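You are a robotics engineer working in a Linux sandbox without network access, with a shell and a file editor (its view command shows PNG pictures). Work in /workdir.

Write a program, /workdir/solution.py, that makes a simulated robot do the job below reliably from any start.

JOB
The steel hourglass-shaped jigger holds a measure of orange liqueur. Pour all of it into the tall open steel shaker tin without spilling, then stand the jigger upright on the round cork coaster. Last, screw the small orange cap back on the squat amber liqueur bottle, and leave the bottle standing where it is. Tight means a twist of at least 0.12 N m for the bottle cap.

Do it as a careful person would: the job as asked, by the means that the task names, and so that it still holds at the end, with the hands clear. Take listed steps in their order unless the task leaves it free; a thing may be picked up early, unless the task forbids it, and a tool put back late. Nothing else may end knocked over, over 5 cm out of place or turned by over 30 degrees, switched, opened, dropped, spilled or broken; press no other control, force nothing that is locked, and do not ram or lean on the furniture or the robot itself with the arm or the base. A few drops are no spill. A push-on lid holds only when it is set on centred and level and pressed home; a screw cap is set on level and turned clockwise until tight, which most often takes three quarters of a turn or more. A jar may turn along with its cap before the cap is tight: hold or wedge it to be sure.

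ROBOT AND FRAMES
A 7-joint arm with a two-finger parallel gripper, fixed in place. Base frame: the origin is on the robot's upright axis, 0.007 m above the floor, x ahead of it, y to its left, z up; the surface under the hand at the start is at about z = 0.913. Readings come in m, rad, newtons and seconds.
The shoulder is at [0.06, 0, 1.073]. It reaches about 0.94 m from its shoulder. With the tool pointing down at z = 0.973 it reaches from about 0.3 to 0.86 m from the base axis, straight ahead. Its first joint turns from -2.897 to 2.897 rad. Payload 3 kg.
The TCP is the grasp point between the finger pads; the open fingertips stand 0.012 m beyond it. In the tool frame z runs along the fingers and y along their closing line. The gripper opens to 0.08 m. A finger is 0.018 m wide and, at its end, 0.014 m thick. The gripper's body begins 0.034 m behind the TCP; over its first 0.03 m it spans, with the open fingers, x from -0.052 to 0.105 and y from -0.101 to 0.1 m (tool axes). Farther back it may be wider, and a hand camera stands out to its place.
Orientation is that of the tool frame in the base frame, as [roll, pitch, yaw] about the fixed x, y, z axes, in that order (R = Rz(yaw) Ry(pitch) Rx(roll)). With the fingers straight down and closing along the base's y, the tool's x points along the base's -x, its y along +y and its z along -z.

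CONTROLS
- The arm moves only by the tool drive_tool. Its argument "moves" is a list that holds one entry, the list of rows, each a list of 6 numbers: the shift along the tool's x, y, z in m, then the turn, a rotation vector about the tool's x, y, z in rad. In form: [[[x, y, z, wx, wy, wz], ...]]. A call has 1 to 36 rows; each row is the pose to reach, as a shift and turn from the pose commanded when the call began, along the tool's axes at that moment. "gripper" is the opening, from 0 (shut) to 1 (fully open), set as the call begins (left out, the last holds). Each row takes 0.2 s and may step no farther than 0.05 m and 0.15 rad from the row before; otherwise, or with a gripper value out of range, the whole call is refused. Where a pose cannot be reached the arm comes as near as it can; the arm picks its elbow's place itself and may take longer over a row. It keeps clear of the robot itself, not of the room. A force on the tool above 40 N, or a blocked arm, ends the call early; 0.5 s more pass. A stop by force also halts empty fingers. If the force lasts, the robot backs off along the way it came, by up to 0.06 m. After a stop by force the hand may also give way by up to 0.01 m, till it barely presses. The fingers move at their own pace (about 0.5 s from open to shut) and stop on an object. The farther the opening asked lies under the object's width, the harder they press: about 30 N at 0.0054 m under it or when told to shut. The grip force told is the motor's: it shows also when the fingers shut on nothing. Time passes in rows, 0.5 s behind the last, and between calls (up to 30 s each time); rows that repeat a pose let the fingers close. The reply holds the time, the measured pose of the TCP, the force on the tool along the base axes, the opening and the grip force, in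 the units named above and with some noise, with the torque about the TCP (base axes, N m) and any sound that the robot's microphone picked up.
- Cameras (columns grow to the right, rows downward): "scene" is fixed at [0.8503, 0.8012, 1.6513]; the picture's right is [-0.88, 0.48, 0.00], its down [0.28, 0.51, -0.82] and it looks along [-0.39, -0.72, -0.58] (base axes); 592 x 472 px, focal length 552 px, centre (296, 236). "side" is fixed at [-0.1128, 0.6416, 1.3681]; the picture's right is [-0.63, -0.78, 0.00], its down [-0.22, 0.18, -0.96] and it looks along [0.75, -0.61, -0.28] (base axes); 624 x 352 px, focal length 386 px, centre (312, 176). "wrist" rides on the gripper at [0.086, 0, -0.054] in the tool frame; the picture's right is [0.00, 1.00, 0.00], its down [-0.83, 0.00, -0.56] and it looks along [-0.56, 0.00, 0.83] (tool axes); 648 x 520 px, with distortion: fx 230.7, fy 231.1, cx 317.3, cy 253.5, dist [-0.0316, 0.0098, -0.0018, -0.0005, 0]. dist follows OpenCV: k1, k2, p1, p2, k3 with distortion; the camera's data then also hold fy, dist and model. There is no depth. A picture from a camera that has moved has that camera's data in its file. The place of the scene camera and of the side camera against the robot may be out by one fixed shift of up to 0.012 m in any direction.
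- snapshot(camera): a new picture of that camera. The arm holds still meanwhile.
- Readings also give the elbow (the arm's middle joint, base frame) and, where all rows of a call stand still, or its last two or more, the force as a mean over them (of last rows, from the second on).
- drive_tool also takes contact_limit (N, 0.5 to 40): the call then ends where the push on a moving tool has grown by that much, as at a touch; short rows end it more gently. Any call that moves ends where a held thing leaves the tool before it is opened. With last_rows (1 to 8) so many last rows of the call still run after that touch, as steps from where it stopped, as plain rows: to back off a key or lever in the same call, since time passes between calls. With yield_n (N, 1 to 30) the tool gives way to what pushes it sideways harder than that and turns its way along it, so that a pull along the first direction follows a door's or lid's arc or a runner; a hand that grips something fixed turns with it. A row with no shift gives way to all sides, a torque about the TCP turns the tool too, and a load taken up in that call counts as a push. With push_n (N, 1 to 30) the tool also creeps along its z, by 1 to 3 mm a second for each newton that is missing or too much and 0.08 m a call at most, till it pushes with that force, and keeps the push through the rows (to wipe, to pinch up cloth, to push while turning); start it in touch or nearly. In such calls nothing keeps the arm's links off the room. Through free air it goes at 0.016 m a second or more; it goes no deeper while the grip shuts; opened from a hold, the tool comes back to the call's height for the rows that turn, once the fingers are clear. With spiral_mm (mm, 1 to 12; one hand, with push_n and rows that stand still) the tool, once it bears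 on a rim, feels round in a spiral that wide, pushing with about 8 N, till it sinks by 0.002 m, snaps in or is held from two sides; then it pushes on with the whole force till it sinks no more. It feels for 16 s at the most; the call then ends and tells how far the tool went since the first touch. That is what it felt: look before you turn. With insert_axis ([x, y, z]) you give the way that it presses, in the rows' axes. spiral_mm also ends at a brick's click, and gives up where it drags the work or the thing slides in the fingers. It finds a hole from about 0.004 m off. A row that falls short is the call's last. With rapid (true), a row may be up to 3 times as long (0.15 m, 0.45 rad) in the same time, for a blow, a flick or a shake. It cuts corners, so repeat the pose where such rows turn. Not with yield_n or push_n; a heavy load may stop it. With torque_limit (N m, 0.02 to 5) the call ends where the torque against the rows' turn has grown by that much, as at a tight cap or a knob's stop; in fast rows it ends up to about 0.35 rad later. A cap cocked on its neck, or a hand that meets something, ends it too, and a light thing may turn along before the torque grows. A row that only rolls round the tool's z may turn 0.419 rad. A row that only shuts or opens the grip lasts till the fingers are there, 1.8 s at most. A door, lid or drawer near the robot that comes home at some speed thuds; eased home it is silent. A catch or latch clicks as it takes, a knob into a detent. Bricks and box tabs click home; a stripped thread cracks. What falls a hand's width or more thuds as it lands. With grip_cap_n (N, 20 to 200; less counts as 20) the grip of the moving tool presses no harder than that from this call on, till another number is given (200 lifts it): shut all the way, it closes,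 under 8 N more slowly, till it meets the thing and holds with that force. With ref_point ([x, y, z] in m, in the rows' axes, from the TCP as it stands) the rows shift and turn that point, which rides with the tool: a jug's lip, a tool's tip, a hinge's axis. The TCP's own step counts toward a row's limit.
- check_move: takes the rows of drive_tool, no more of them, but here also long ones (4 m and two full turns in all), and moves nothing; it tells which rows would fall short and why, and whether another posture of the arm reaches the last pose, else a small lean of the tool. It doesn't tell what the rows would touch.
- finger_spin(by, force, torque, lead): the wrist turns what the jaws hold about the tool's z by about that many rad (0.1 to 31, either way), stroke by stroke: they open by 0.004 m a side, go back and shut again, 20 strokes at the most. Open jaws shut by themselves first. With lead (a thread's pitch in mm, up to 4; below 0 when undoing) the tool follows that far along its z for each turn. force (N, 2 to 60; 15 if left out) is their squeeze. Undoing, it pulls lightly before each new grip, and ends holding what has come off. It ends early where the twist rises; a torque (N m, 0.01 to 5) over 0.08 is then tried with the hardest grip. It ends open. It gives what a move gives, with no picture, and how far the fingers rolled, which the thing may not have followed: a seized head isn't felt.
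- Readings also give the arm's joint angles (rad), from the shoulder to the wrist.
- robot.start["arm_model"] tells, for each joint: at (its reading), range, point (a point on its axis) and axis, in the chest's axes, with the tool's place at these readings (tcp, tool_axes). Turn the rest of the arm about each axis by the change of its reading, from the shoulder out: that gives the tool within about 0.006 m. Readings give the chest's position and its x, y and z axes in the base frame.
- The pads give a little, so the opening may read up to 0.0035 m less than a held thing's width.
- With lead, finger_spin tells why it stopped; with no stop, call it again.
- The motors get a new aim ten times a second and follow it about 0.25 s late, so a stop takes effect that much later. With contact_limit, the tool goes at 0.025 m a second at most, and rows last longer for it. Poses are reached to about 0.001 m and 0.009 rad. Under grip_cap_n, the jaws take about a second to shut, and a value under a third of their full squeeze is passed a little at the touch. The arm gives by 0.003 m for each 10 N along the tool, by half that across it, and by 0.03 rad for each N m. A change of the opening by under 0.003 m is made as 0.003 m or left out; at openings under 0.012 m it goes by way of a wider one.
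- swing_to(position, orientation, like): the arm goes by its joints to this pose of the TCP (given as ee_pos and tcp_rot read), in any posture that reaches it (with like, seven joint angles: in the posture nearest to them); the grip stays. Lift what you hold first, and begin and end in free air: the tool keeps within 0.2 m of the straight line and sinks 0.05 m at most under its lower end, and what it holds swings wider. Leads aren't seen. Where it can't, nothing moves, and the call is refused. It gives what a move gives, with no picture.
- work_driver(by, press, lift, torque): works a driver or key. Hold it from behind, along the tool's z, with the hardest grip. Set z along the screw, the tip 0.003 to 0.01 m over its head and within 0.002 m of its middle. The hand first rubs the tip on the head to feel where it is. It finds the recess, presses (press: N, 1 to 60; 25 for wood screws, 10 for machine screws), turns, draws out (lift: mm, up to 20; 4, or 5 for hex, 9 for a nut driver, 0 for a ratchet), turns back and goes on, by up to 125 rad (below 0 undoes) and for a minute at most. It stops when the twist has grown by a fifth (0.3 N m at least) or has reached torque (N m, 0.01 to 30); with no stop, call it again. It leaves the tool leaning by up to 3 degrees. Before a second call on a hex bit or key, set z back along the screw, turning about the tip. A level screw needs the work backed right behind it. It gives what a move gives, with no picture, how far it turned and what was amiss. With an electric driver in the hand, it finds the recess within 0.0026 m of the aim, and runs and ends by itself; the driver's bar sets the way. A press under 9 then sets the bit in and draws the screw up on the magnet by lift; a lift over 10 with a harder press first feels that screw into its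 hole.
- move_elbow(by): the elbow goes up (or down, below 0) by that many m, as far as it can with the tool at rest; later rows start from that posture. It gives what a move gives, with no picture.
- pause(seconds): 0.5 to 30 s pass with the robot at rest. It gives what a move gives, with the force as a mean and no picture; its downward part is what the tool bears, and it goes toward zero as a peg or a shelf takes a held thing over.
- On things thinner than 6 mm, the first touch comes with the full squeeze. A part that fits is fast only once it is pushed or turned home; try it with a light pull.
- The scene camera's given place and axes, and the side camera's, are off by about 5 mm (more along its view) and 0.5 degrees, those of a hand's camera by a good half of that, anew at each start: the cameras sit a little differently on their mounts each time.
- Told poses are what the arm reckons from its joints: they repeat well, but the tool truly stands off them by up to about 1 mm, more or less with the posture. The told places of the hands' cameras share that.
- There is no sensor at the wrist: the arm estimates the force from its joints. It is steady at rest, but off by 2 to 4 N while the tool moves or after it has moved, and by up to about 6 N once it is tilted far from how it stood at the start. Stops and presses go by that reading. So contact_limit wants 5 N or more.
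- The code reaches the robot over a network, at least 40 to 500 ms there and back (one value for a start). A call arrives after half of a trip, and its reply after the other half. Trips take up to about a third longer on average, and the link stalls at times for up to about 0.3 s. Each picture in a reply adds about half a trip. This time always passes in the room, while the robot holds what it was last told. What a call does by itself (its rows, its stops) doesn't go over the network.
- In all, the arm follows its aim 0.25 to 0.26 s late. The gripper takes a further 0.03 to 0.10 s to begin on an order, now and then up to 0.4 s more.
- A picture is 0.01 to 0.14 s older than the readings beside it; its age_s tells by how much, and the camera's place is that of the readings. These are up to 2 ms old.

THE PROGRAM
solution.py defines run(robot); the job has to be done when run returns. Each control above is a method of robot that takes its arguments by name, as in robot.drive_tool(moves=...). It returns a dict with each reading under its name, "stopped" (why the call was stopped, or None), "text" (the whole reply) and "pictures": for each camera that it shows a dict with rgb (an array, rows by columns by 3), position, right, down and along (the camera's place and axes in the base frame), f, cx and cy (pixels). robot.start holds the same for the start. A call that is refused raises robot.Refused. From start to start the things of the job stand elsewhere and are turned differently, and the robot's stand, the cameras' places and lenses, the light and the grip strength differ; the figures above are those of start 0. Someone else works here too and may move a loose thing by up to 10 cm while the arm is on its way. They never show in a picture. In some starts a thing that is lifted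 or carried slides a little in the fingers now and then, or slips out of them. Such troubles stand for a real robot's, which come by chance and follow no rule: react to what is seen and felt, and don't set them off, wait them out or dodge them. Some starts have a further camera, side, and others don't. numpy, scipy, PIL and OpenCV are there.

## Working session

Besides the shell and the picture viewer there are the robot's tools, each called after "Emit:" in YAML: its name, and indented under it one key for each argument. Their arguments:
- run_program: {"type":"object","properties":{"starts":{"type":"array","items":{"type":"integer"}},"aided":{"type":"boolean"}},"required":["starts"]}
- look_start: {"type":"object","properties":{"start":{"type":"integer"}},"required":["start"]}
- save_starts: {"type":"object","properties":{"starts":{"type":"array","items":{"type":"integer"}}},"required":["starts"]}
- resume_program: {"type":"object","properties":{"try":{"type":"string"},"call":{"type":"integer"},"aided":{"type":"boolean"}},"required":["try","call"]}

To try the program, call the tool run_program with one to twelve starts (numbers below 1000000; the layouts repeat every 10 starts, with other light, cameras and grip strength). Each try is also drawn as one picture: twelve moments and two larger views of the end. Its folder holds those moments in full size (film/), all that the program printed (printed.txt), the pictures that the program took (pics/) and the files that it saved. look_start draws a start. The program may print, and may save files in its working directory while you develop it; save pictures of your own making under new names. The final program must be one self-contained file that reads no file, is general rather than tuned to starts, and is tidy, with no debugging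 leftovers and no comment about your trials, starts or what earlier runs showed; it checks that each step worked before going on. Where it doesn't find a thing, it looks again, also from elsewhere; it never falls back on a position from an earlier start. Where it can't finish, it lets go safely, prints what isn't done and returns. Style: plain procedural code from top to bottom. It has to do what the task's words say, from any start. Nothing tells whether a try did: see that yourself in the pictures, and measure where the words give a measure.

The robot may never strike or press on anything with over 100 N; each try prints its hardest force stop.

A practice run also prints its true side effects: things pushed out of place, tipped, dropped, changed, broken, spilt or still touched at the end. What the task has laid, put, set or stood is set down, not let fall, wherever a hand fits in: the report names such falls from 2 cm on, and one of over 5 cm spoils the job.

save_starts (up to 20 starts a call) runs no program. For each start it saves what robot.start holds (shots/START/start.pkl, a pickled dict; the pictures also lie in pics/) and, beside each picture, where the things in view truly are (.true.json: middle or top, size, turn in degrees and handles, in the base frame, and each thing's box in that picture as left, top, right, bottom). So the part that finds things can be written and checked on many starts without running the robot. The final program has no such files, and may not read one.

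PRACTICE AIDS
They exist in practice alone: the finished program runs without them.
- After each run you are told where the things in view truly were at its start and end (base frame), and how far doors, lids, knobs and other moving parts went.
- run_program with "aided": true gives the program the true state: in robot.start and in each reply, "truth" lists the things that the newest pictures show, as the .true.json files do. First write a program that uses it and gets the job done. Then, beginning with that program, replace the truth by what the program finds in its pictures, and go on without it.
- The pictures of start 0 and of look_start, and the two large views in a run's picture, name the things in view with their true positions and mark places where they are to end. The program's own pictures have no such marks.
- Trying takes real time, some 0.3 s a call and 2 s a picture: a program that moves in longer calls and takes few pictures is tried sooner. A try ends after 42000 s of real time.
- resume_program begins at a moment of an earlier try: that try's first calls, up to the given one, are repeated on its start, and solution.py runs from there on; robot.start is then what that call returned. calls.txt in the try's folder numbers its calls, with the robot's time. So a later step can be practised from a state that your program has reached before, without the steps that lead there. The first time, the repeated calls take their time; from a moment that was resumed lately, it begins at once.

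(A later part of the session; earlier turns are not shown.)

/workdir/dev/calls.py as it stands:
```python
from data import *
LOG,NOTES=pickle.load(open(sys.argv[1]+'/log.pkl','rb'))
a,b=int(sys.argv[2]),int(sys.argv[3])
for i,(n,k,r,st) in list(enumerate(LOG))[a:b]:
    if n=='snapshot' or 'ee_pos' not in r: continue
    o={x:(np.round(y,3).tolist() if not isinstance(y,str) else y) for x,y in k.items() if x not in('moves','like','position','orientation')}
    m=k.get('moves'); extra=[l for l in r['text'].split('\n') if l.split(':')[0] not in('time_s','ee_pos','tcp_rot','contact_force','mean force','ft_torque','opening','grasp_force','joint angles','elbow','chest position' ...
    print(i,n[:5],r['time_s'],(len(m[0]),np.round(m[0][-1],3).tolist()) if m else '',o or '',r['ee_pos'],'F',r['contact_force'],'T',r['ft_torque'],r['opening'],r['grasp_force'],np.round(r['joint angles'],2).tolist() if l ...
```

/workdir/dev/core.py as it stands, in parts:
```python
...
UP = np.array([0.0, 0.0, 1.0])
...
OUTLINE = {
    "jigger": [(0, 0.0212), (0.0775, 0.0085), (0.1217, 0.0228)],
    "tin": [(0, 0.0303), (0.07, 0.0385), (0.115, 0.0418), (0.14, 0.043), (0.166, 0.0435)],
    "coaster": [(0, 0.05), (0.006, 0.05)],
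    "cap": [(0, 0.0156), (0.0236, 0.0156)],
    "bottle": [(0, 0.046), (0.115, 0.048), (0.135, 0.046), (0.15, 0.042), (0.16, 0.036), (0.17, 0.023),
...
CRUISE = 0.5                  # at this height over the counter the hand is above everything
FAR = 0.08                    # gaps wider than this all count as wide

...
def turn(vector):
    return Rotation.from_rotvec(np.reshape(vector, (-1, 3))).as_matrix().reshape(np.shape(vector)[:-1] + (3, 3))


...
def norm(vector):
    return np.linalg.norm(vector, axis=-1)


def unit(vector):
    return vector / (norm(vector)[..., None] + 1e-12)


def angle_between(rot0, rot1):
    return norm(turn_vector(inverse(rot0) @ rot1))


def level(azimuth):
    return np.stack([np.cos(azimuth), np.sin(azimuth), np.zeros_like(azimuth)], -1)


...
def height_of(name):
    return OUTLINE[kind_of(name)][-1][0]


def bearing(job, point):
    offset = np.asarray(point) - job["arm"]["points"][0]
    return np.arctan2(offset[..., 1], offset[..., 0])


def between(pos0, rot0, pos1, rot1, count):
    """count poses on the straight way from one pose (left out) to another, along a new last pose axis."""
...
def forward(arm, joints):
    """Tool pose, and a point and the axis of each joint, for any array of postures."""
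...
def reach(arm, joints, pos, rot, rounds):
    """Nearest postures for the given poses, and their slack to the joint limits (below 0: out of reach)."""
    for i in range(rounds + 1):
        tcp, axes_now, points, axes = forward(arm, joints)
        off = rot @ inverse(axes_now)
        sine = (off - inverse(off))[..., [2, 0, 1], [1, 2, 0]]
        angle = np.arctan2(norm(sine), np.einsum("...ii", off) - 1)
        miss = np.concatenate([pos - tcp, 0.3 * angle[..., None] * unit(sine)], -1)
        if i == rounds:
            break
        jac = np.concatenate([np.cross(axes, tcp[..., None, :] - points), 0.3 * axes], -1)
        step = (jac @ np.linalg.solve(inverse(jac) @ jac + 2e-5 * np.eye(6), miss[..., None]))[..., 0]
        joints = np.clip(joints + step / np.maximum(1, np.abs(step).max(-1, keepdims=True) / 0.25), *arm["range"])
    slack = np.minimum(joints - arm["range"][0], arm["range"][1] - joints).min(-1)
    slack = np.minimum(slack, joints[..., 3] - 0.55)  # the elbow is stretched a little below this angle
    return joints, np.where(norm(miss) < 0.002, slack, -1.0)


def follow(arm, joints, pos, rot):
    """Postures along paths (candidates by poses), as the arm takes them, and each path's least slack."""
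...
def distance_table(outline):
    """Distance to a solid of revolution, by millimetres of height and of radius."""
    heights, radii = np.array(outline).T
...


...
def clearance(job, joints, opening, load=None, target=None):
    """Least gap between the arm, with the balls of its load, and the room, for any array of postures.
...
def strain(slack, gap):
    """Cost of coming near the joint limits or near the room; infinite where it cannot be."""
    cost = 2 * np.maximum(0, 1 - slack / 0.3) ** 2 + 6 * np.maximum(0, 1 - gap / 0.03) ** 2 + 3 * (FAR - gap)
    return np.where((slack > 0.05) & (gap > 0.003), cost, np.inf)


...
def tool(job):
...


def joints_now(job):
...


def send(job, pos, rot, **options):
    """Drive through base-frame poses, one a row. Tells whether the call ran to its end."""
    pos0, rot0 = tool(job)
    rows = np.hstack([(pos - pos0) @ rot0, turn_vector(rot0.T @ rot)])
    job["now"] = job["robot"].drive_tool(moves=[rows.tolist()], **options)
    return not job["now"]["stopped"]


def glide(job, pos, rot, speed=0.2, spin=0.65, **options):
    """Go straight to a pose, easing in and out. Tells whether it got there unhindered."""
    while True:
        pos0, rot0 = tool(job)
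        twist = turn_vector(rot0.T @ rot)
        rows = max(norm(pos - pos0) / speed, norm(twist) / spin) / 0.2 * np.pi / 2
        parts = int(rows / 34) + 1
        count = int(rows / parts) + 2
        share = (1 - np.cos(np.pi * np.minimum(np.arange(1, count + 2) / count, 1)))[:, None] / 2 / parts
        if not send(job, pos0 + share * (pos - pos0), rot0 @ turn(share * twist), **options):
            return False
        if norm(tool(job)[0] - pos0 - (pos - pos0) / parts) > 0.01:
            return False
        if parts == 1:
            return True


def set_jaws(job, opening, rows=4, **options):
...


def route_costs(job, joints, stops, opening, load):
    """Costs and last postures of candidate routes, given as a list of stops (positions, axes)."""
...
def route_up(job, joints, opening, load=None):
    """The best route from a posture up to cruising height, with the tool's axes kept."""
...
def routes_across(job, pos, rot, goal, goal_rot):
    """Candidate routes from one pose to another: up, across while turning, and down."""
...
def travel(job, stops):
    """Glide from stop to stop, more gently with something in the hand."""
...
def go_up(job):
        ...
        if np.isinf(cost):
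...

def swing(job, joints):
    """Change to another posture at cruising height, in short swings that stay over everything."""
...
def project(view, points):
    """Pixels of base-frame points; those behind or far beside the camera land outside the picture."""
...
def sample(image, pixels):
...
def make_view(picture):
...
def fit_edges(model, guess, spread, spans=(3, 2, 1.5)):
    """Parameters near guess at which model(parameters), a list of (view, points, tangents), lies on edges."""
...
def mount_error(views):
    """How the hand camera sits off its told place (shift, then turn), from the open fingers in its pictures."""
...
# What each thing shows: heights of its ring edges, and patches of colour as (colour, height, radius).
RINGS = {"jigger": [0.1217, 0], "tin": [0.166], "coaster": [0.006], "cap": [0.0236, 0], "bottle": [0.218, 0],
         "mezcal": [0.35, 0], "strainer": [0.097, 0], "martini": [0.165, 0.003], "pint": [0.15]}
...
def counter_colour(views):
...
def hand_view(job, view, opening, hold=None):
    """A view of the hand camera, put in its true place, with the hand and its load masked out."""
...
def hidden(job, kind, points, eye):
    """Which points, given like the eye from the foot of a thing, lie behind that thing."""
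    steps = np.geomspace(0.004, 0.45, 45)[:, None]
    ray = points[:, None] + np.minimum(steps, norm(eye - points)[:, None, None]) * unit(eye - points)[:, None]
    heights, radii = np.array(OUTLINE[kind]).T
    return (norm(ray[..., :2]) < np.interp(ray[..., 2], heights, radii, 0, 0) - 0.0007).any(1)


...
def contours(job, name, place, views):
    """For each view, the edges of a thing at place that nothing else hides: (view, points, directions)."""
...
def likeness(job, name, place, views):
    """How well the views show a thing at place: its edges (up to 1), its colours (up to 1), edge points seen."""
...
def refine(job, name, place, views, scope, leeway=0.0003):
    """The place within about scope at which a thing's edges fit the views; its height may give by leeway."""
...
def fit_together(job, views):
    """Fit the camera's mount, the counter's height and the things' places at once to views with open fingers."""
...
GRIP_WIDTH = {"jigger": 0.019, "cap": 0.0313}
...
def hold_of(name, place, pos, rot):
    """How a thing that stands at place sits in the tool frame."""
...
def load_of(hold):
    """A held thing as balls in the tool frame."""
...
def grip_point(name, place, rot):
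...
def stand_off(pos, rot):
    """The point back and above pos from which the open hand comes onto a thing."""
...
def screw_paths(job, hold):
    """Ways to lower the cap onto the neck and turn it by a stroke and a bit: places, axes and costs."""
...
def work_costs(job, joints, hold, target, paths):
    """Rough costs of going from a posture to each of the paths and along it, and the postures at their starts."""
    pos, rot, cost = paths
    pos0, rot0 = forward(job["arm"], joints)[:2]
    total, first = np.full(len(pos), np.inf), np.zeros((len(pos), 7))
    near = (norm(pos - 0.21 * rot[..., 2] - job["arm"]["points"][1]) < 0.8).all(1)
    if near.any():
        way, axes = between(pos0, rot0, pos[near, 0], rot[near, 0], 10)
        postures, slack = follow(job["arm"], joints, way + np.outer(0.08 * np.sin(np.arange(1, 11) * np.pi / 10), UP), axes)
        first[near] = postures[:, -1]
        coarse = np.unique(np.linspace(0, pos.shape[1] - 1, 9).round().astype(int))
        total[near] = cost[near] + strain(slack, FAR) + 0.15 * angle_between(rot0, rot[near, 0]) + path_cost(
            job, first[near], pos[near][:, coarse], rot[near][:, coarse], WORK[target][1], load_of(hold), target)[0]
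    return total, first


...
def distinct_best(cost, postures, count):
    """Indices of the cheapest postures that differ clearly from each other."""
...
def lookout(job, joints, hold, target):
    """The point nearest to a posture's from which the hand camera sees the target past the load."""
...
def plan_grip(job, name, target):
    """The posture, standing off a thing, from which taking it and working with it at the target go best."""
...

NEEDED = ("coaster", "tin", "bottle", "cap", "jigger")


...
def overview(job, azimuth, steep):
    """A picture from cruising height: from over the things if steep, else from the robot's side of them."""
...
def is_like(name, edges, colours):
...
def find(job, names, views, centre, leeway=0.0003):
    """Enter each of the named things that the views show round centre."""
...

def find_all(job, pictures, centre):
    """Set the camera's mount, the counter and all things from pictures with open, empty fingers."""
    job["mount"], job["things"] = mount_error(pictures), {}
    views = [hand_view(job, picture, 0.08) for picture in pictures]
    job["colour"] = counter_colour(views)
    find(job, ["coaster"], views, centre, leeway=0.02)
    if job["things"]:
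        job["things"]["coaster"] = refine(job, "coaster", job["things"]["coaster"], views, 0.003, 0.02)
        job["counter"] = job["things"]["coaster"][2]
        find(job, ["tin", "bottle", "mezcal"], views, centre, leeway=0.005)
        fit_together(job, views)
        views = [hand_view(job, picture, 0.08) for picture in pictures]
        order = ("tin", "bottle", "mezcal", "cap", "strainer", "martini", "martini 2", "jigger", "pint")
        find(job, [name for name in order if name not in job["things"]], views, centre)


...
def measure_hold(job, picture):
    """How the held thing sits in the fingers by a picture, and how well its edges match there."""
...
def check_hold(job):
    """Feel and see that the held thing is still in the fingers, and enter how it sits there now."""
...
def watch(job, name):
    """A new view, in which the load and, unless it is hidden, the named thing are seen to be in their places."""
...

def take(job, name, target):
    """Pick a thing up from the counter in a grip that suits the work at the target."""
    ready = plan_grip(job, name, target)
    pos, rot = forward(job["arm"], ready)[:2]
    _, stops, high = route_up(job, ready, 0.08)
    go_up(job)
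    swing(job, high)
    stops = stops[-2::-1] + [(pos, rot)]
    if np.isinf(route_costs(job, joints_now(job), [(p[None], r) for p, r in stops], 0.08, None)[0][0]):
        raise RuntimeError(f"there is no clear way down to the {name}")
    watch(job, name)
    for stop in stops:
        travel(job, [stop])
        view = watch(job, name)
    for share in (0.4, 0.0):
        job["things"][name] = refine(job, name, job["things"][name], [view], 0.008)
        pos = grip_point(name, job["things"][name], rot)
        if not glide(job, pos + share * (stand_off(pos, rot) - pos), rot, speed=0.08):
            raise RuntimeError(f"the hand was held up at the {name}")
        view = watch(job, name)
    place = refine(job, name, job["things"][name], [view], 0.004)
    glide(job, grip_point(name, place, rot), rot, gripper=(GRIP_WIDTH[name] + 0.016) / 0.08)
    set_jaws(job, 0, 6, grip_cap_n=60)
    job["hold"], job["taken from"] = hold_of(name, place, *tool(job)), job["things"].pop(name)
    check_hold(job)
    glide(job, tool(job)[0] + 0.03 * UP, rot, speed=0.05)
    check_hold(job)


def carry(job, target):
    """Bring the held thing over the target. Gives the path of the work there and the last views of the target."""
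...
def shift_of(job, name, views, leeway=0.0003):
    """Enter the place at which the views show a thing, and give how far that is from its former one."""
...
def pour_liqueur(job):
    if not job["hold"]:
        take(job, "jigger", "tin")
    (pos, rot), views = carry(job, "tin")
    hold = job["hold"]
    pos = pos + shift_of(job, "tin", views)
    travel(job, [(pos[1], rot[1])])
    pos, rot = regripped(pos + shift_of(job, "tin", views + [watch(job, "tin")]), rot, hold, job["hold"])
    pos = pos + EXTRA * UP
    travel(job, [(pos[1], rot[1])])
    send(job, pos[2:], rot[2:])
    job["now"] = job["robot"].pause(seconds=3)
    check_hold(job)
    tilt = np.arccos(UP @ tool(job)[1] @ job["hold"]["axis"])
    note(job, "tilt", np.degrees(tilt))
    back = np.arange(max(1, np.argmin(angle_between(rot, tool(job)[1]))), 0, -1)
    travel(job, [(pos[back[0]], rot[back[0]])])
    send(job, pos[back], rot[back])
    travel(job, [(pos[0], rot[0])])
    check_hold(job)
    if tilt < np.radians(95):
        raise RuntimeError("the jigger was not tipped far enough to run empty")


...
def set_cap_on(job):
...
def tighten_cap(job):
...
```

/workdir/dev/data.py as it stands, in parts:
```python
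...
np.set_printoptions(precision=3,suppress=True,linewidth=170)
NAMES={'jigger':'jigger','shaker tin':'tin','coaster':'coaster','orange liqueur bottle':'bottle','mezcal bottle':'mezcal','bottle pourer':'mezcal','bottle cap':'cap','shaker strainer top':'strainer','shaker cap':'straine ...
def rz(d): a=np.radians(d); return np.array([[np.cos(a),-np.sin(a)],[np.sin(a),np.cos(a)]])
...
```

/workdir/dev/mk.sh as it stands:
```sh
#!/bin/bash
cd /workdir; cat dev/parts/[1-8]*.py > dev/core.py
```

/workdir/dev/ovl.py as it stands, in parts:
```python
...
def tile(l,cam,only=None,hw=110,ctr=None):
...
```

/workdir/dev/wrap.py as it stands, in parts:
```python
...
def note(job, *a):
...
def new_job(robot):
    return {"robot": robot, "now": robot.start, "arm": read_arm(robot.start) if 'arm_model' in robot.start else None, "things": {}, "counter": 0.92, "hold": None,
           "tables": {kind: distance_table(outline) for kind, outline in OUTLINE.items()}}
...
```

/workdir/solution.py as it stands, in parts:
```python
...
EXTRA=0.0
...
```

View /tmp/v.png

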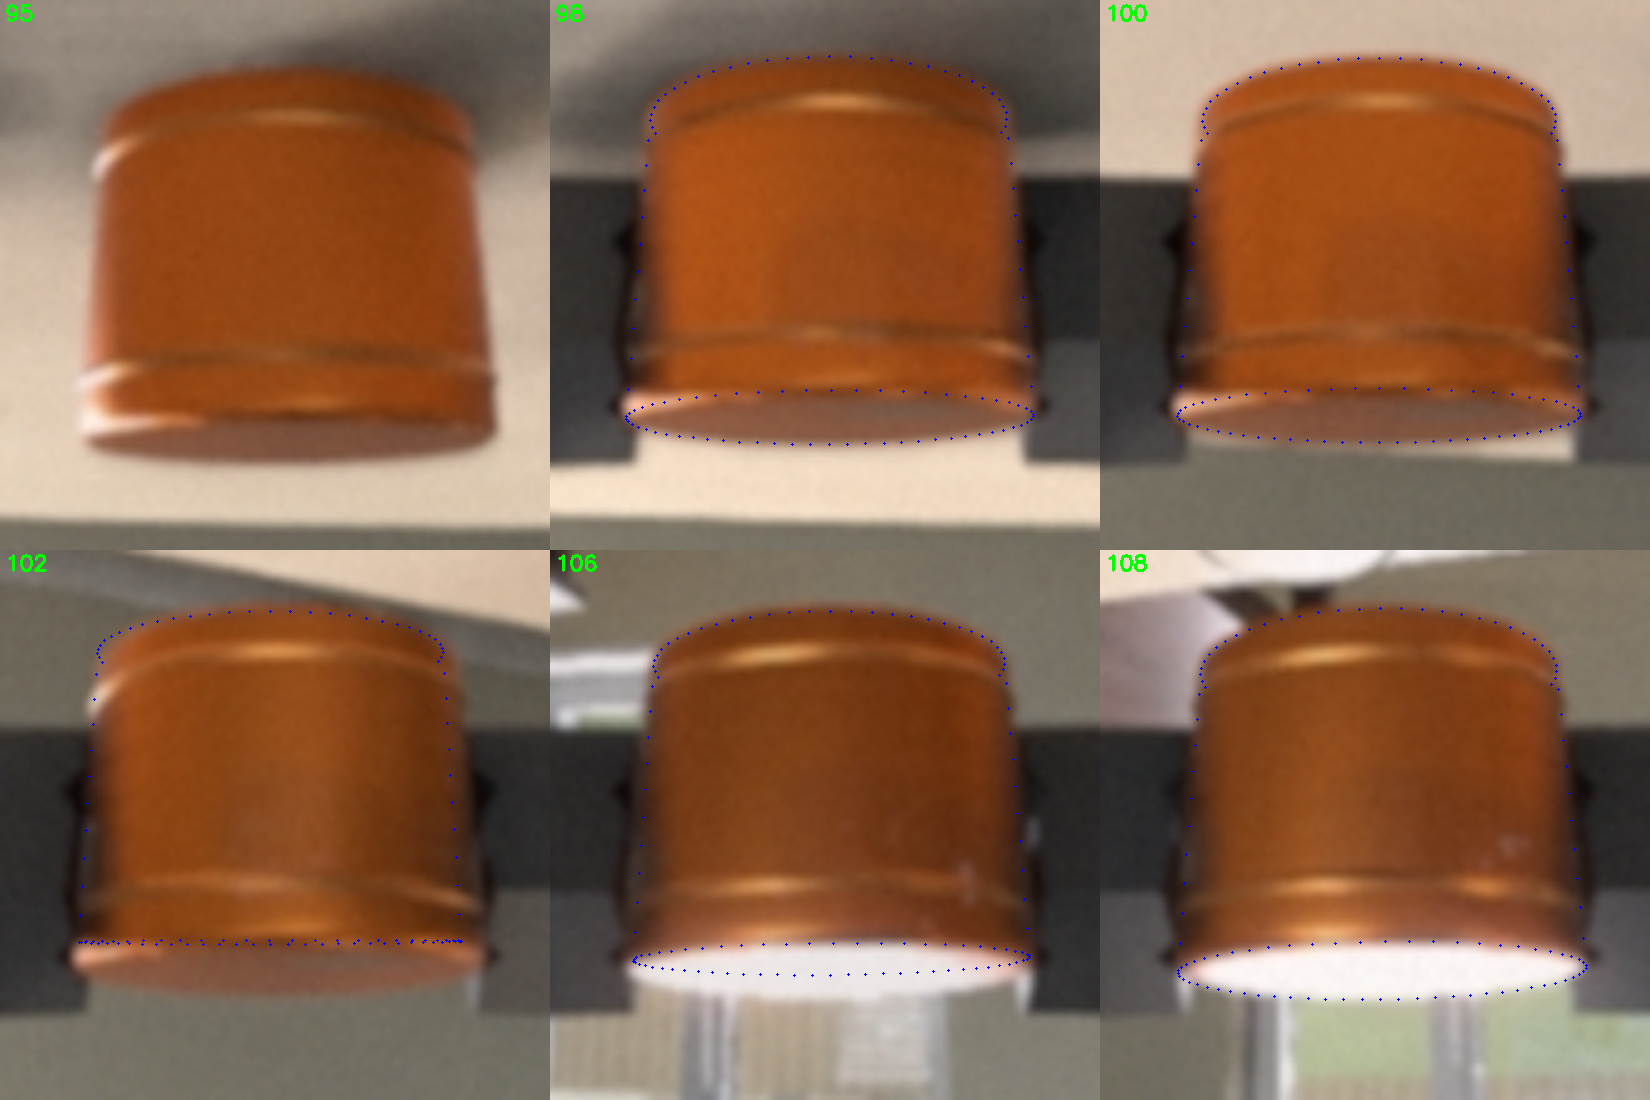

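```bash
cd /workdir/dev; export OMP_NUM_THREADS=1 OPENBLAS_NUM_THREADS=1; cat >> data.py <<'E'
def job_at(run,i):
    import core
    LOG,NOTES=pickle.load(open(run+'/log.pkl','rb'))
    k=max(j for j in range(i+1) if LOG[j][3]); job=dict(LOG[k][3]); job['picture']=core.make_view(LOG[k][2]['pictures']['wrist'])
    job['now']=[l[2] for l in LOG[:i+1] if 'ee_pos' in l[2]][-1]; job['tables']={k:core.distance_table(v) for k,v in core.OUTLINE.items()}
    core.note=lambda j,*a:print('note',*a)
    return job,LOG
E
cat > t1.py <<'E'
from data import *
from core import *
for i in (108,112):
    job,LOG=job_at('../runs/015_start4',i); job['hold']=measure_hold(job,job['picture'])[0]; hold=job['hold']; q=joints_now(job); print(q,tool(job)[0],hold, clearance(job,q,.0313,load_of(hold)))
    paths=screw_paths(job,hold); rough,first=work_costs(job,q,hold,'bottle',paths); print(rough[np.isfinite(rough)],np.flatnonzero(np.isfinite(rough)))
    pos,rot,own=paths
    for i in distinct_best(rough,first,8):
        lo=lookout(job,first[i],hold,'bottle'); stops=routes_across(job,*forward(job['arm'],q)[:2],lo,rot[i,0]); stops.append((pos[i,0]+0*stops[0][0],rot[i,0]))
        c,last=route_costs(job,q,stops,.0313,load_of(hold)); print(i,first[i],lo-pos[i,0],c.min(),clearance(job,first[i],.0313,load_of(hold)))
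print(job['things'],job['arm']['range'])
E
python3 t1.py; tail -12 ../runs/015_start19/notes.txt | cut -c1-200; python3 calls.py ../runs/015_start19 88 100 | cut -c1-420; python3 t_hold.py ../runs/015_start19
```

```text
[-0.047  0.771 -0.126  0.578  0.353  1.45  -0.627] [ 0.849 -0.025  1.249] {'name': 'cap', 'foot': array([0.006, 0.   , 0.016]), 'axis': array([-0.362,  0.008, -0.932])} 0.08
[] []
[-0.147  0.134  0.047  1.075  0.215  1.628 -0.581] [ 0.659 -0.018  1.421] {'name': 'cap', 'foot': array([0.006, 0.   , 0.016]), 'axis': array([-0.362,  0.008, -0.932])} 0.08
[] []
{'coaster': array([0.506, 0.38 , 0.922]), 'tin': array([0.895, 0.364, 0.92 ]), 'bottle': array([ 0.851, -0.024,  0.921]), 'mezcal': array([0.89 , 0.124, 0.921]), 'strainer': array([0.6  , 0.496, 0.92 ]), 'martini': array([0.394, 0.521, 0.921]), 'martini 2': array([0.47 , 0.609, 0.921]), 'jigger': array([0.501, 0.371, 0.927])} [[-2.862 -1.728 -2.862  0.105 -2.862 -0.576 -3.648]
 [ 2.862  1.728  2.862  3.037  2.862  3.124  2.077]]
77 t=153 grip cap 0.73 1.28 [ 0.0008  0.     -1.    ] [0.5043 0.3936 0.0002 1.6467 0.0005 1.102  0.7092] 
77 t=153 grip cap 0.76 1.31 [ 0.0008  0.     -1.    ] [-0.0916  0.4951  0.7182  1.6358 -0.3499  1.1443  0.9189] 
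77 t=153 grip cap 0.76 1.31 [ 0.0008  0.     -1.    ] [ 1.1001  0.4949 -0.7177  1.6359  0.3508  1.1445  0.4996] 
84 t=168 watch cap [0.6429 0.3202 0.9279] 0.68 0.98 115.00 TRUE [0.642, 0.32, 0.941] 0
86 t=171 watch cap [0.6429 0.3203 0.9278] 0.69 0.98 114.00 TRUE [0.642, 0.32, 0.941] 0
88 t=175 watch cap [0.6432 0.3203 0.9273] 0.78 0.98 113.00 TRUE [0.642, 0.32, 0.941] 0
90 t=178 watch cap [0.6443 0.32   0.9263] 0.75 0.98 112.00 TRUE [0.642, 0.32, 0.941] 0
92 t=180 watch cap [0.645  0.3198 0.9267] 0.78 0.98 113.00 TRUE [0.642, 0.32, 0.941] 0
95 t=184 hold cap [0.0002 0.0002 0.018 ] [-0.023   0.0038 -0.9997] 0.79 0.0313 TRUE [0.642, 0.32, 0.941] 0
97 t=187 hold cap [-0.0001  0.0001  0.0181] [-0.0202  0.0081 -0.9998] 0.81 0.0313 TRUE [0.643, 0.32, 0.971] 1
97 t=187 carry bottle 1.65 
98 t=187 STOPPED stopped in row 15: the held thing left the tool; the commanded pose is now the measured one 
89 drive 177.6 (7, [-0.002, -0.002, 0.048, 0.0, -0.003, -0.001])  [0.6433, 0.32, 0.978] F [0.6, 0.4, -2.3] T [0.01, 0.13, 0.18] 0.0798 0.1  
91 drive 180.0 (6, [-0.001, 0.0, 0.033, 0.0, -0.003, -0.001])  [0.6443, 0.3202, 0.9441] F [-0.7, 0.4, -2.2] T [-0.02, -0.04, 0.19] 0.0798 0.1  
93 drive 181.7 (3, [-0.001, -0.0, -0.001, -0.0, 0.005, -0.001]) {'gripper': 0.591} [0.6445, 0.3203, 0.9455] F [-1.0, 0.4, -2.5] T [0.01, -0.01, 0.13] 0.0469 0.1  
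94 drive 183.8 (6, [0.0, 0.0, 0.0, 0.0, 0.0, 0.0]) {'gripper': 0.0, 'grip_cap_n': 60} [0.6445, 0.3203, 0.9455] F [-1.1, 0.4, -2.5] T [0.02, -0.01, 0.13] 0.0313 32.0  
96 drive 186.7 (7, [0.0, 0.0, -0.03, 0.001, -0.004, -0.001])  [0.6446, 0.3199, 0.9751] F [0.5, 1.0, -3.9] T [-0.1, 0.04, 0.06] 0.0313 32.1  
98 drive 192.0 (21, [0.075, -0.065, -0.284, -0.008, -0.017, 0.0])  [0.573, 0.28, 1.207] F [0.5, 0.5, -2.1] T [0.03, 0.29, 0.06] 0.0 22.5  heard: thud | stopped in row 15: the held thing left the tool; the commanded pose is now the measured one
34 71.5 0.0186 m 0.53 pitch 0.185 side 0.006 waist [ 1.9 -0.   1.8] tilt 2.1 (0, array([-0.5, -0.1, -2.9])) 0.54s
36 74.4 0.0186 m 0.49 pitch 0.185 side 0.012 waist [ 2.  -0.2  1.8] tilt 2.2 (0, array([-0. ,  0.9, -2.7])) 0.52s
38 80.3 0.0186 m 0.49 pitch 0.186 side 0.015 waist [ 0.4 -0.4  2.8] tilt 0.3 (2, array([ 0. ,  0.7, -5. ])) 0.51s
40 84.1 0.0186 m 0.53 pitch 0.186 side 0.006 waist [ 0.8 -0.   2.7] tilt 0.8 (2, array([-0.3,  0.4, -4.2])) 0.53s
42 87.9 0.0186 m 0.49 pitch 0.188 side 0.007 waist [ 1.8 -0.1  2.1] tilt 0.2 (2, array([-0.7,  0.5, -3.7])) 0.52s
43 87.9 0.0186 m 0.48 pitch 0.188 side 0.008 waist [ 1.8 -0.2  2.1] tilt 0.2 (2, array([-0.7,  0.5, -3.7])) 0.52s
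45 92.3 0.0186 m 0.47 pitch 0.188 side 0.004 waist [ 1.8 -0.   2.1] tilt 0.3 (2, array([-0.1,  0. , -3.7])) 0.51s
47 96.0 0.0186 m 0.44 pitch 0.185 side 0.006 waist [1.4 0.  2.3] tilt 0.1 (2, array([-0.4,  0.1, -3.2])) 0.52s
50 105.9 0.0184 m 0.45 pitch 0.180 side 0.013 waist [ 1.2 -0.4  2.4] tilt 115.6 (113, array([-0.2,  3.1,  1. ])) 0.52s
53 115.1 0.0184 m 0.48 pitch 0.189 side 0.008 waist [ 1.8 -0.1  2.2] tilt 0.4 (2, array([-0.4,  0.6, -3.4])) 0.51s
54 115.1 0.0184 m 0.48 pitch 0.188 side 0.005 waist [ 1.8 -0.   2.2] tilt 0.3 (2, array([-0.5,  0.5, -3.4])) 0.50s
56 120.2 0.0184 m 0.50 pitch 0.203 side -0.003 waist [1.2 0.3 1.9] tilt 0.7 (2, array([-0.3, -0.4, -3.9])) 0.56s
58 124.0 0.0182 m 0.50 pitch 0.091 side -0.004 waist [2.2 0.2 2.7] tilt 6.1 (4, array([-0.3, -0.4, -3.5])) 0.50s
60 126.7 0.0182 m 0.51 pitch 0.091 side -0.001 waist [2.1 0.  2.9] tilt 0.6 (2, array([ 0.6,  0.4, -2.9])) 0.56s
62 128.9 0.0182 m 0.49 pitch 0.092 side -0.001 waist [1.9 0.2 2.9] tilt 0.6 (3, array([-0. ,  0.7, -3.3])) 0.56s
64 131.1 0.0182 m 0.49 pitch 0.096 side 0.002 waist [2.2 0.1 2.9] tilt 0.2 (2, array([ 0.4,  0.2, -3.3])) 0.61s
66 134.9 0.0182 m 0.50 pitch 0.092 side 0.002 waist [2.4 0.1 2.6] tilt 0.4 (2, array([-0.1, -0. , -2.5])) 0.54s
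68 138.1 0.0182 m 0.44 pitch 0.103 side 0.017 waist [ 2.2 -0.7  3.4] tilt 1.1 (2, array([ 0.5,  1.5, -2.6])) 0.58s
70 140.6 0.0182 m 0.47 pitch 0.102 side 0.002 waist [2.  0.1 3.4] tilt 0.7 (2, array([ 1.1, -0. , -3.6])) 0.59s
95 183.8 0.0313 m 0.79 pitch 1.594 side 0.004 waist [-0.1  0.2  6.2] tilt 1.6 (0, array([ 2.6,  0.5, -1.7])) 0.51s
97 186.7 0.0313 m 0.81 pitch 1.591 side 0.008 waist [-0.3  0.2  6.3] tilt 1.1 (1, array([ 2. , -0. , -2.2])) 0.45s
```

```bash
cd /workdir/dev; export OMP_NUM_THREADS=1 OPENBLAS_NUM_THREADS=1; cat > t2.py <<'E'
from data import *
from core import *
import core
ims=[]
for run,idx in (('../runs/015_start4',[87,89,91,93,95]),('../runs/015_start19',[84,86,88,90,92])):
    job,LOG=job_at(run,idx[-1]); views=[hand_view(job,make_view(LOG[i][2]['pictures']['wrist']),.08) for i in idx]
    tr=[t for t in LOG[idx[-1]][2]['truth'] if t['name']=='bottle cap'][0]; print(tr, job['counter'])
    p=refine(job,'cap',job['things']['cap'],views,0.004,0.01); print('multi',p.round(4))
    for k in (1,2,3): print(k,refine(job,'cap',p,views[k:],0.002,0.01).round(4))
    out=level(np.linspace(0,2*np.pi,60,endpoint=False))
    def model(v):
        parts=[]
        for view in views[1:]:
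            e=view['pos']-p; az=np.arctan2(e[1],e[0]); near=out@unit(e*[1,1,0])>0.3
            z=np.tile(np.linspace(.005,.018,12),2); o=level(az+np.repeat([-1,1],12)*np.arccos(.0156/norm(e[:2])))
            pts=np.vstack([v[3]*o+np.outer(z,UP),v[4]*out+v[5]*UP,v[3]*out[near]])+v[:3]
            tg=np.vstack([np.tile(UP,(24,1)),np.cross(UP,out),np.cross(UP,out[near])]); parts.append((view,pts,tg))
        return parts
    v=fit_edges(model,np.r_[p,.0156,.0156,.0236],np.full(6,.01)); print(v.round(5))
    # profile along the near side
    for view in views[3:]:
        e=view['pos']-p; az=np.arctan2(e[1],e[0]); zz=np.arange(.027,-.003,-.0001); aa=az+np.linspace(-1.2,1.2,300)
        g=v[:3]+v[3]*level(aa)[None]+zz[:,None,None]*UP; im=(sample(view['rgb'],project(view,g))[...,::-1]*255).astype(np.uint8).copy()
        for h in range(0,26,2): cv2.putText(im,f'-{h}',(0,int((27-h)*10)+4),0,.4,(255,255,255))
        ims.append(im)
cv2.imwrite('/tmp/v.png',np.hstack(ims))
E
python3 t2.py
```

```text
{'name': 'bottle cap', 'centre': [0.692, 0.393, 0.932], 'size': [0.032, 0.031, 0.024], 'yaw': 137.0, 'tilt': 0, 'foot_top_z': [0.921, 0.944]} 0.9214239676243353
multi [0.693 0.396 0.92 ]
1 [0.693 0.396 0.921]
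2 [0.693 0.396 0.921]
3 [0.693 0.397 0.921]
[0.692 0.393 0.923 0.015 0.015 0.023]
{'name': 'bottle cap', 'centre': [0.642, 0.32, 0.941], 'size': [0.032, 0.031, 0.024], 'yaw': 137.0, 'tilt': 0, 'foot_top_z': [0.929, 0.952]} 0.9279645483770116
multi [0.644 0.32  0.927]
1 [0.644 0.32  0.927]
2 [0.644 0.32  0.927]
3 [0.645 0.32  0.927]
[0.642 0.32  0.929 0.015 0.015 0.023]
```

View /tmp/v.png

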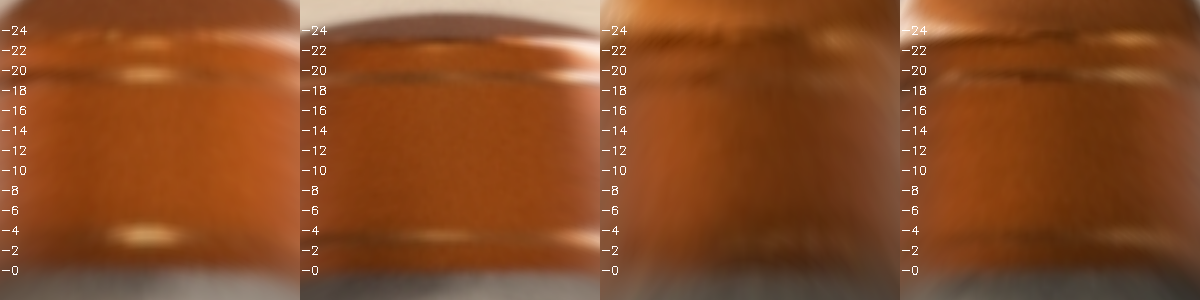

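```bash
cd /workdir/dev; export OMP_NUM_THREADS=1 OPENBLAS_NUM_THREADS=1; ls ../runs/*/log.pkl; cat > cal.py <<'E'
from data import *
from core import *
import core
np.set_printoptions(precision=1)
TN={'cap':'bottle cap','jigger':'jigger','bottle':'orange liqueur bottle','tin':'shaker tin','coaster':'coaster'}
def seq(run,name,maxd):
    LOG,NOTES=pickle.load(open(run+'/log.pkl','rb')); views=[]; T=None
    for i,(n,k,r,st) in enumerate(LOG):
        if not st or 'mount' not in st or name not in st['things']: continue
        tr=[t for t in r.get('truth',[]) if t['name']==TN[name]]
        if not tr: continue
        t=np.r_[tr[0]['centre'][:2],tr[0]['foot_top_z'][0]]
        if T is not None and norm(t-T)>1e-6: continue
        v=hand_view(st,make_view(r['pictures']['wrist']),st['now']['opening'],st['hold'])
        if norm(v['pos']-t-height_of(name)*UP)<maxd: views.append(v); T=t; job=st
    return (job,views,T) if views else (None,[],None)
def parts_for(job,name,p,views,outline,zmin=0):
    base=np.array(OUTLINE[name]); new=np.array(outline); res=[]
    for view,pts,tg in CACHE:
        l=pts-P0; keep=l[:,2]>=zmin-1e-6; l=l[keep]; z=np.interp(l[:,2],base[:,0],new[:,0]); r=np.interp(l[:,2],base[:,0],new[:,1])
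        res.append((view,p+r[:,None]*unit(l*[1,1,0])+np.outer(z,UP),tg[keep]))
    return res
name=sys.argv[1]
for run in sys.argv[2:]:
    job,views,T=seq(run,name,.42)
    if len(views)<2: continue
    P0=refine(job,name,T,views,0.005,0.01); CACHE=contours(job,name,P0,views); base=np.array(OUTLINE[name]); 
    spread=np.full(base.shape,.002); spread[0,0]=1e-6
    if name=='bottle': spread[:,0]=1e-6
    v=fit_edges(lambda v:parts_for(job,name,v[:3],views,v[3:].reshape(-1,2)),np.r_[P0,base.ravel()],np.r_[np.full(3,.01),spread.ravel()],spans=(3,2,2,1.5))
    print(run[-12:],len(views),'plain',(P0-T)*1e3,'free',(v[:3]-T)*1e3,(v[3:]*1e3).round(2).tolist())
E
for n in cap jigger bottle tin coaster; do echo $n; python3 cal.py $n $(ls -d ../runs/*/log.pkl | xargs -n1 dirname); done
```

```text
../runs/008_start38/log.pkl
../runs/009_start38/log.pkl
../runs/010_start38/log.pkl
../runs/011_start38/log.pkl
../runs/012_start38/log.pkl
../runs/013_start38/log.pkl
../runs/014_start38/log.pkl
../runs/015_start19/log.pkl
../runs/015_start4/log.pkl
cap
/008_start38 21 plain [ 1.3 -0.1  0. ] free [ 0.7 -0.3  0.4] [0.0, 15.03, 23.38, 14.92]
/009_start38 2 plain [1.2 0.3 1.5] free [ 0.4 -0.2  1.8] [0.0, 15.18, 23.58, 15.07]
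/015_start19 23 plain [ 0.4  0.7 -1. ] free [ 0.2  0.3 -1. ] [-0.0, 14.96, 23.77, 15.08]
s/015_start4 22 plain [-0.   1.2  0.5] free [-0.3  0.3  1.6] [0.0, 14.89, 22.8, 14.74]
jigger
/008_start38 2 plain [ 0.2 -1.1 -2.2] free [-0.4 -2.   6. ] [0.0, 20.02, 80.3, 6.99, 115.93, 21.76]
/009_start38 15 plain [ 2.4 -2.5  1.3] free [ 2.9 -1.9  1. ] [0.0, 20.68, 77.28, 7.15, 121.7, 22.8]
/010_start38 5 plain [0. 0. 0.] free [0. 0. 0.] [0.0, 21.2, 77.5, 8.5, 121.7, 22.8]
/011_start38 12 plain [0. 0. 0.] free [0. 0. 0.] [0.0, 21.2, 77.5, 8.5, 121.7, 22.8]
/012_start38 16 plain [0. 0. 0.] free [0. 0. 0.] [0.0, 21.2, 77.5, 8.5, 121.7, 22.8]
/013_start38 15 plain [0. 0. 0.] free [0. 0. 0.] [0.0, 21.2, 77.5, 8.5, 121.7, 22.8]
/014_start38 23 plain [0. 0. 0.] free [0. 0. 0.] [0.0, 21.2, 77.5, 8.5, 121.7, 22.8]
/015_start19 3 plain [ 1.7 -0.8 -3.8] free [0.4 0.  0.5] [0.0, 20.7, 77.51, 6.99, 119.84, 21.58]
s/015_start4 3 plain [ 0.9  0.4 -2.4] free [ 1.3  0.3 -0.5] [0.0, 21.75, 78.5, 5.61, 119.84, 22.53]
bottle
/008_start38 24 plain [-0.2  4.2  9.8] free [-0.   1.4  6.5] [0.0, 47.33, 115.0, 49.16, 135.0, 44.35, 150.0, 41.75, 160.0, 36.03, 170.0, 23.0, 177.0, 14.3, 193.0, 14.3, 194.0, 12.5, 218.0, 12.5]
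/009_start38 7 plain [ 2.4 -0.5 -1.8] free [-1.2 -0.3  2.3] [-0.0, 42.99, 115.0, 49.06, 135.0, 47.14, 150.0, 41.59, 160.0, 36.28, 170.0, 23.0, 177.0, 13.64, 193.0, 11.95, 194.0, 12.38, 218.0, 12.35]
/010_start38 4 plain [ 0.6 -0.9  1.7] free [ 1.  -1.3  2.5] [-0.0, 44.42, 115.0, 47.75, 135.0, 45.54, 150.0, 41.86, 160.0, 37.04, 170.0, 23.0, 177.0, 13.96, 193.0, 14.02, 194.0, 12.5, 218.0, 12.5]
/011_start38 12 plain [-0.2  1.1  2.6] free [0.1 0.1 5.9] [0.0, 46.83, 115.0, 49.32, 135.0, 46.28, 150.0, 39.67, 160.0, 32.3, 170.0, 23.0, 177.0, 14.3, 193.0, 14.3, 194.0, 12.5, 218.0, 13.04]
/012_start38 6 plain [-0.7 -1.7  1.5] free [-1.3 -1.2  1.7] [0.0, 45.36, 115.0, 48.85, 135.0, 47.18, 150.0, 43.32, 160.0, 35.3, 170.0, 23.0, 177.0, 13.59, 193.0, 13.7, 194.0, 12.5, 218.0, 12.8]
/013_start38 8 plain [-0.5 -0.8  1.4] free [-1.  -0.1  3.7] [-0.0, 43.97, 115.0, 49.1, 135.0, 47.63, 150.0, 40.42, 160.0, 35.92, 170.0, 23.0, 177.0, 13.25, 193.0, 13.42, 194.0, 12.5, 218.0, 12.5]
/014_start38 3 plain [-0.6 -1.   1.8] free [-1.7  1.7  2.9] [-0.0, 43.35, 115.0, 47.12, 135.0, 45.35, 150.0, 41.93, 160.0, 36.34, 170.0, 23.0, 177.0, 14.87, 193.0, 14.78, 194.0, 12.5, 218.0, 12.5]
/015_start19 19 plain [ 0.5 -0.6 -0.1] free [ 0.5 -0.4  0.1] [0.0, 46.0, 115.0, 49.94, 135.0, 46.6, 150.0, 40.8, 160.0, 32.7, 170.0, 18.14, 177.0, 13.96, 193.0, 14.0, 194.0, 11.9, 218.0, 11.03]
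s/015_start4 18 plain [ 0.6 -0.1  1. ] free [0.7 0.1 0.7] [0.0, 44.99, 115.0, 50.49, 135.0, 47.27, 150.0, 42.03, 160.0, 34.57, 170.0, 20.13, 177.0, 14.25, 193.0, 13.77, 194.0, 12.65, 218.0, 12.34]
tin
/008_start38 24 plain [ 0.7 -0.7 -4.3] free [-0.1 -0.8 -0.8] [-0.0, 31.06, 70.01, 38.45, 115.0, 41.8, 139.99, 43.33, 166.23, 42.27]
/009_start38 16 plain [1.8 0.2 0.9] free [-0.9 -2.6  2.8] [-0.0, 30.62, 69.32, 37.03, 116.02, 41.27, 139.52, 42.94, 166.37, 42.09]
/010_start38 26 plain [-0.8  1.7 -0.3] free [-0.5 -3.6  1.2] [-0.0, 30.78, 68.93, 36.17, 116.13, 41.17, 139.2, 42.36, 167.05, 41.84]
/011_start38 14 plain [ 0.2 -1.5 -1.4] free [ 0.4 -0.6 -7.1] [-0.0, 30.6, 69.69, 38.05, 115.32, 41.63, 139.77, 44.38, 166.04, 43.01]
/012_start38 16 plain [-0.8 -2.5  4.3] free [-0.7 -2.4  3.6] [-0.0, 30.76, 68.11, 37.17, 116.7, 41.52, 140.64, 43.5, 165.69, 42.7]
/013_start38 15 plain [-0.8 -1.4  3.1] free [-1.8 -3.2  0.5] [-0.0, 30.24, 66.95, 36.35, 117.75, 41.07, 137.22, 42.35, 169.21, 42.14]
/014_start38 23 plain [-0.8 -1.4  3.2] free [-0.7 -2.  -1.3] [-0.0, 30.61, 65.41, 36.66, 118.95, 41.56, 136.83, 43.02, 170.03, 42.62]
/015_start19 27 plain [ 0.3  0.9 -1.1] free [-0.5  0.8 -1.4] [-0.0, 31.51, 68.67, 37.51, 115.68, 41.79, 140.36, 43.58, 166.44, 42.13]
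s/015_start4 27 plain [1.1 1.4 0.1] free [0.7 1.1 0.4] [-0.0, 31.36, 69.73, 37.8, 115.4, 41.67, 140.05, 43.73, 165.95, 41.54]
coasterTraceback (most recent call last):
  File "/workdir/dev/cal.py", line 25, in <module>
    job,views,T=seq(run,name,.42)
                ~~~^^^^^^^^^^^^^^
  File "/workdir/dev/cal.py", line 12, in seq
    t=np.r_[tr[0]['centre'][:2],tr[0]['foot_top_z'][0]]
            ~~~~~^^^^^^^^^^
KeyError: 'centre'
```

```bash
cd /workdir/dev; export OMP_NUM_THREADS=1 OPENBLAS_NUM_THREADS=1; cat > ed.py <<'E'
import glob
def rep(a,b,count=1):
    hits=[f for f in sorted(glob.glob('/workdir/dev/parts/*.py')) if a in open(f).read()]
    n=sum(open(f).read().count(a) for f in hits)
    assert n==count or count==0 and n>0,(n,a)
    for f in hits:
        s=open(f).read(); open(f,'w').write(s.replace(a,b))
def fn(name,new):
    import re
    for f in sorted(glob.glob('/workdir/dev/parts/*.py')):
        s=open(f).read(); m=re.search(r'^def '+name+r'\(.*?(?=\n\n\n|\n?\Z)',s,re.S|re.M)
        if m:
            open(f,'w').write(s[:m.start()]+new.strip('\n')+s[m.end():] if new.strip() else s[:m.start()-3]+s[m.end():]); return
    raise KeyError(name)
E
cat > /tmp/p.py <<'E'
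from ed import *
rep('"cap": [(0, 0.0156), (0.0236, 0.0156)]','"cap": [(0, 0.015), (0.0234, 0.015)]')
rep('"cap": [0.0236, 0]','"cap": [0.0234, 0]')
rep('np.interp(ray[..., 2], heights, radii, 0, 0)','np.interp(ray[..., 2] - 0.0003, heights, radii, 0, 0)')
rep('''    slack = np.minimum(slack, joints[..., 3] - 0.55)  # the elbow is stretched a little below this angle
''','''    slack = np.minimum(slack, 0.043 + 0.7 * np.maximum(0, joints[..., 3] - STRETCHED) ** 2)
''')
rep('FAR = 0.08 ','STRETCHED = 0.467             # the elbow\'s angle in the stretched arm\nFAR = 0.08 ')
rep('''    cost = 2 * np.maximum(0, 1 - slack / 0.3) ** 2 + 6 * np.maximum(0, 1 - gap / 0.03) ** 2 + 3 * (FAR - gap)
''','''    cost = 2 * np.maximum(0, 1 - slack / 0.3) ** 2 + 3 * np.maximum(0, 1 - slack / 0.15) ** 2
    cost = cost + 6 * np.maximum(0, 1 - gap / 0.03) ** 2 + 3 * (FAR - gap)
''')
rep('''        way, axes = between(pos0, rot0, pos[near, 0], rot[near, 0], 10)
        postures, slack = follow(job["arm"], joints, way + np.outer(0.08 * np.sin(np.arange(1, 11) * np.pi / 10), UP), axes)
''','''        postures, slack = follow(job["arm"], joints, *between(pos0, rot0, pos[near, 0], rot[near, 0], 10))
''')
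rep('''        if not send(job, pos0 + share * (pos - pos0), rot0 @ turn(share * twist), **options):
            return False
        if norm(tool(job)[0] - pos0 - (pos - pos0) / parts) > 0.01:
            return False
''','''        if not send(job, pos0 + share * (pos - pos0), rot0 @ turn(share * twist), **options):
            return False
''')
rep('''    """Drive through base-frame poses, one a row. Tells whether the call ran to its end."""''','''    """Drive through base-frame poses, one a row. Tells whether the tool got to the last one unhindered."""''')
rep('''    return not job["now"]["stopped"]
''','''    pos1, rot1 = tool(job)
    return not job["now"]["stopped"] and norm(pos1 - pos[-1]) < 0.01 and angle_between(rot1, rot[-1]) < 0.08
''')
fn('find_all','''
def calibrate(job, pictures):
    """Set the camera's mount and the counter's height from pictures with open, empty fingers."""
    job["mount"], job["things"] = mount_error(pictures), {}
    views = [hand_view(job, picture, 0.08) for picture in pictures]
    job["colour"] = counter_colour(views)
    find(job, ["coaster"], views, AHEAD, leeway=0.02)
    if job["things"]:
        job["things"]["coaster"] = refine(job, "coaster", job["things"]["coaster"], views, 0.003, 0.02)
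        job["counter"] = job["things"]["coaster"][2]
        find(job, ["tin", "bottle", "mezcal"], views, AHEAD, leeway=0.005)
        fit_together(job, views)
        job["calibrated"] = True


def find_all(job, views):
    """Keep the things that the views show in their places, and search for all others."""
    for name in list(job["things"]):
        place = job["things"][name] = refine(job, name, job["things"][name], views, 0.004)
        if not is_like(name, *likeness(job, name, place, views)[:2]):
            note(job, "gone", name, likeness(job, name, place, views))
            del job["things"][name]
    find(job, [name for name in THINGS if name not in job["things"]], views, AHEAD)
''')
fn('survey','''
def survey(job, wanted):
    """Look over the whole counter, and again from other places as long as a wanted thing is missing."""
    go_up(job)
    sweep = [-0.1, 0.4, 0.9, 1.4][::1 if bearing(job, tool(job)[0]) < 0.65 else -1]
    pictures = [overview(job, azimuth, False) for azimuth in sweep]
    for steep, azimuths in ((True, 0.65 + 0.72 * (np.array(sweep[::-1]) - 0.65)), (True, [-0.3, 0.3, 0.65, 1.0, 1.6]),
                            (False, [1.8, 1.15, 0.65, 0.15, -0.5])):
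        pictures += [overview(job, azimuth, steep) for azimuth in azimuths]
        if not job["calibrated"]:
            calibrate(job, pictures)
        if job["calibrated"]:
            find_all(job, [hand_view(job, picture, 0.08) for picture in pictures])
        note(job, "things", job["things"], job["counter"])
        if all(name in job["things"] for name in wanted):
            return
''')
rep('''NEEDED = ("coaster", "tin", "bottle", "cap", "jigger")
''','''THINGS = ("coaster", "tin", "bottle", "mezcal", "cap", "strainer", "martini", "martini 2", "jigger", "pint")
AHEAD = np.array([0.4, 0.3, 0.0])  # the middle of the part of the room that the arm works in
''')
fn('take','''
def take(job, name, target):
    """Pick a thing up in a grip that suits the work at the target."""
    ready = plan_grip(job, name, target)
    pos, rot = forward(job["arm"], ready)[:2]
    _, stops, high = route_up(job, ready, 0.08)
    go_up(job)
    swing(job, high)
    stops = stops[-2::-1] + [(pos, rot)]
    if np.isinf(route_costs(job, joints_now(job), [(p[None], r) for p, r in stops], 0.08, None)[0][0]):
        raise RuntimeError(f"there is no clear way down to the {name}")
    views = [watch(job, name)]
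    for stop in stops:
        travel(job, [stop])
        views.append(watch(job, name))
    for share in (0.4, 0.0):
        shift_of(job, name, views[-2:], 0.002)
        pos = grip_point(name, job["things"][name], rot)
        if not glide(job, pos + share * (stand_off(pos, rot) - pos), rot, speed=0.08):
            raise RuntimeError(f"the hand was held up at the {name}")
        views.append(watch(job, name))
    shift_of(job, name, views[-3:], 0.002)
    glide(job, grip_point(name, job["things"][name], rot), rot, gripper=(GRIP_WIDTH[name] + 0.016) / 0.08)
    set_jaws(job, 0, 6, grip_cap_n=60)
    job["taken from"] = job["things"].pop(name)
    job["hold"] = hold_of(name, job["taken from"], *tool(job))
    check_hold(job)
    glide(job, tool(job)[0] + 0.03 * UP, rot, speed=0.05)
    check_hold(job)
''')
rep('''    pos = pos + EXTRA * UP
''','')
open('/workdir/dev/parts/85_run.py','w').write('''

# ---------------------------------------------------------------- the job

def cap_bottle(job):
    set_cap_on(job)
    tighten_cap(job)


STEPS = [(pour_liqueur, ("jigger", "tin", "coaster"), "the liqueur is not poured into the tin"),
         (stand_jigger, ("jigger", "coaster"), "the jigger does not stand on the coaster"),
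         (cap_bottle, ("cap", "bottle"), "the cap is not tight on the bottle")]


def take_stock(job):
    """After a trouble: let things come to rest, and open the fingers unless they still hold their load."""
    job["now"] = job["robot"].pause(seconds=2)
    if job["hold"] and abs(job["now"]["opening"] - GRIP_WIDTH[job["hold"]["name"]]) > 0.006:
        job["hold"] = None
    if not job["hold"]:
        set_jaws(job, 0.08)


def main(job):
    robot = job["robot"]
    steps = list(STEPS)
    for _ in range(3):
        try:
            if not job["hold"]:
                survey(job, [name for _, names, _ in steps for name in names])
            while steps:
                step, names, _ = steps[0]
                missing = [name for name in names if name not in job["things"]]
                if missing and not job["hold"]:
                    raise RuntimeError(f"the {missing[0]} is not found")
                step(job)
                steps.pop(0)
            go_up(job)
            break
        except (RuntimeError, robot.Refused) as trouble:
            print(f"Trouble: {trouble}.")
            note(job, "TROUBLE", str(trouble))
            take_stock(job)
    print("Not done: " + "; ".join(text for _, _, text in steps) + "." if steps else "Done.")
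''')
s=open('/workdir/dev/wrap.py').read().replace('"hold": None,','"hold": None, "calibrated": False,'); open('/workdir/dev/wrap.py','w').write(s)
E
PYTHONPATH=. python3 /tmp/p.py; cat > b.sh <<'E'
#!/bin/bash
cd /workdir; dev/mk.sh; cat dev/core.py dev/wrap.py "$@" > solution.py; python3 -m pyflakes solution.py 2>/dev/null | head; python3 -c "import solution"
E
chmod +x b.sh; ./b.sh
```

```text
(no output)
```

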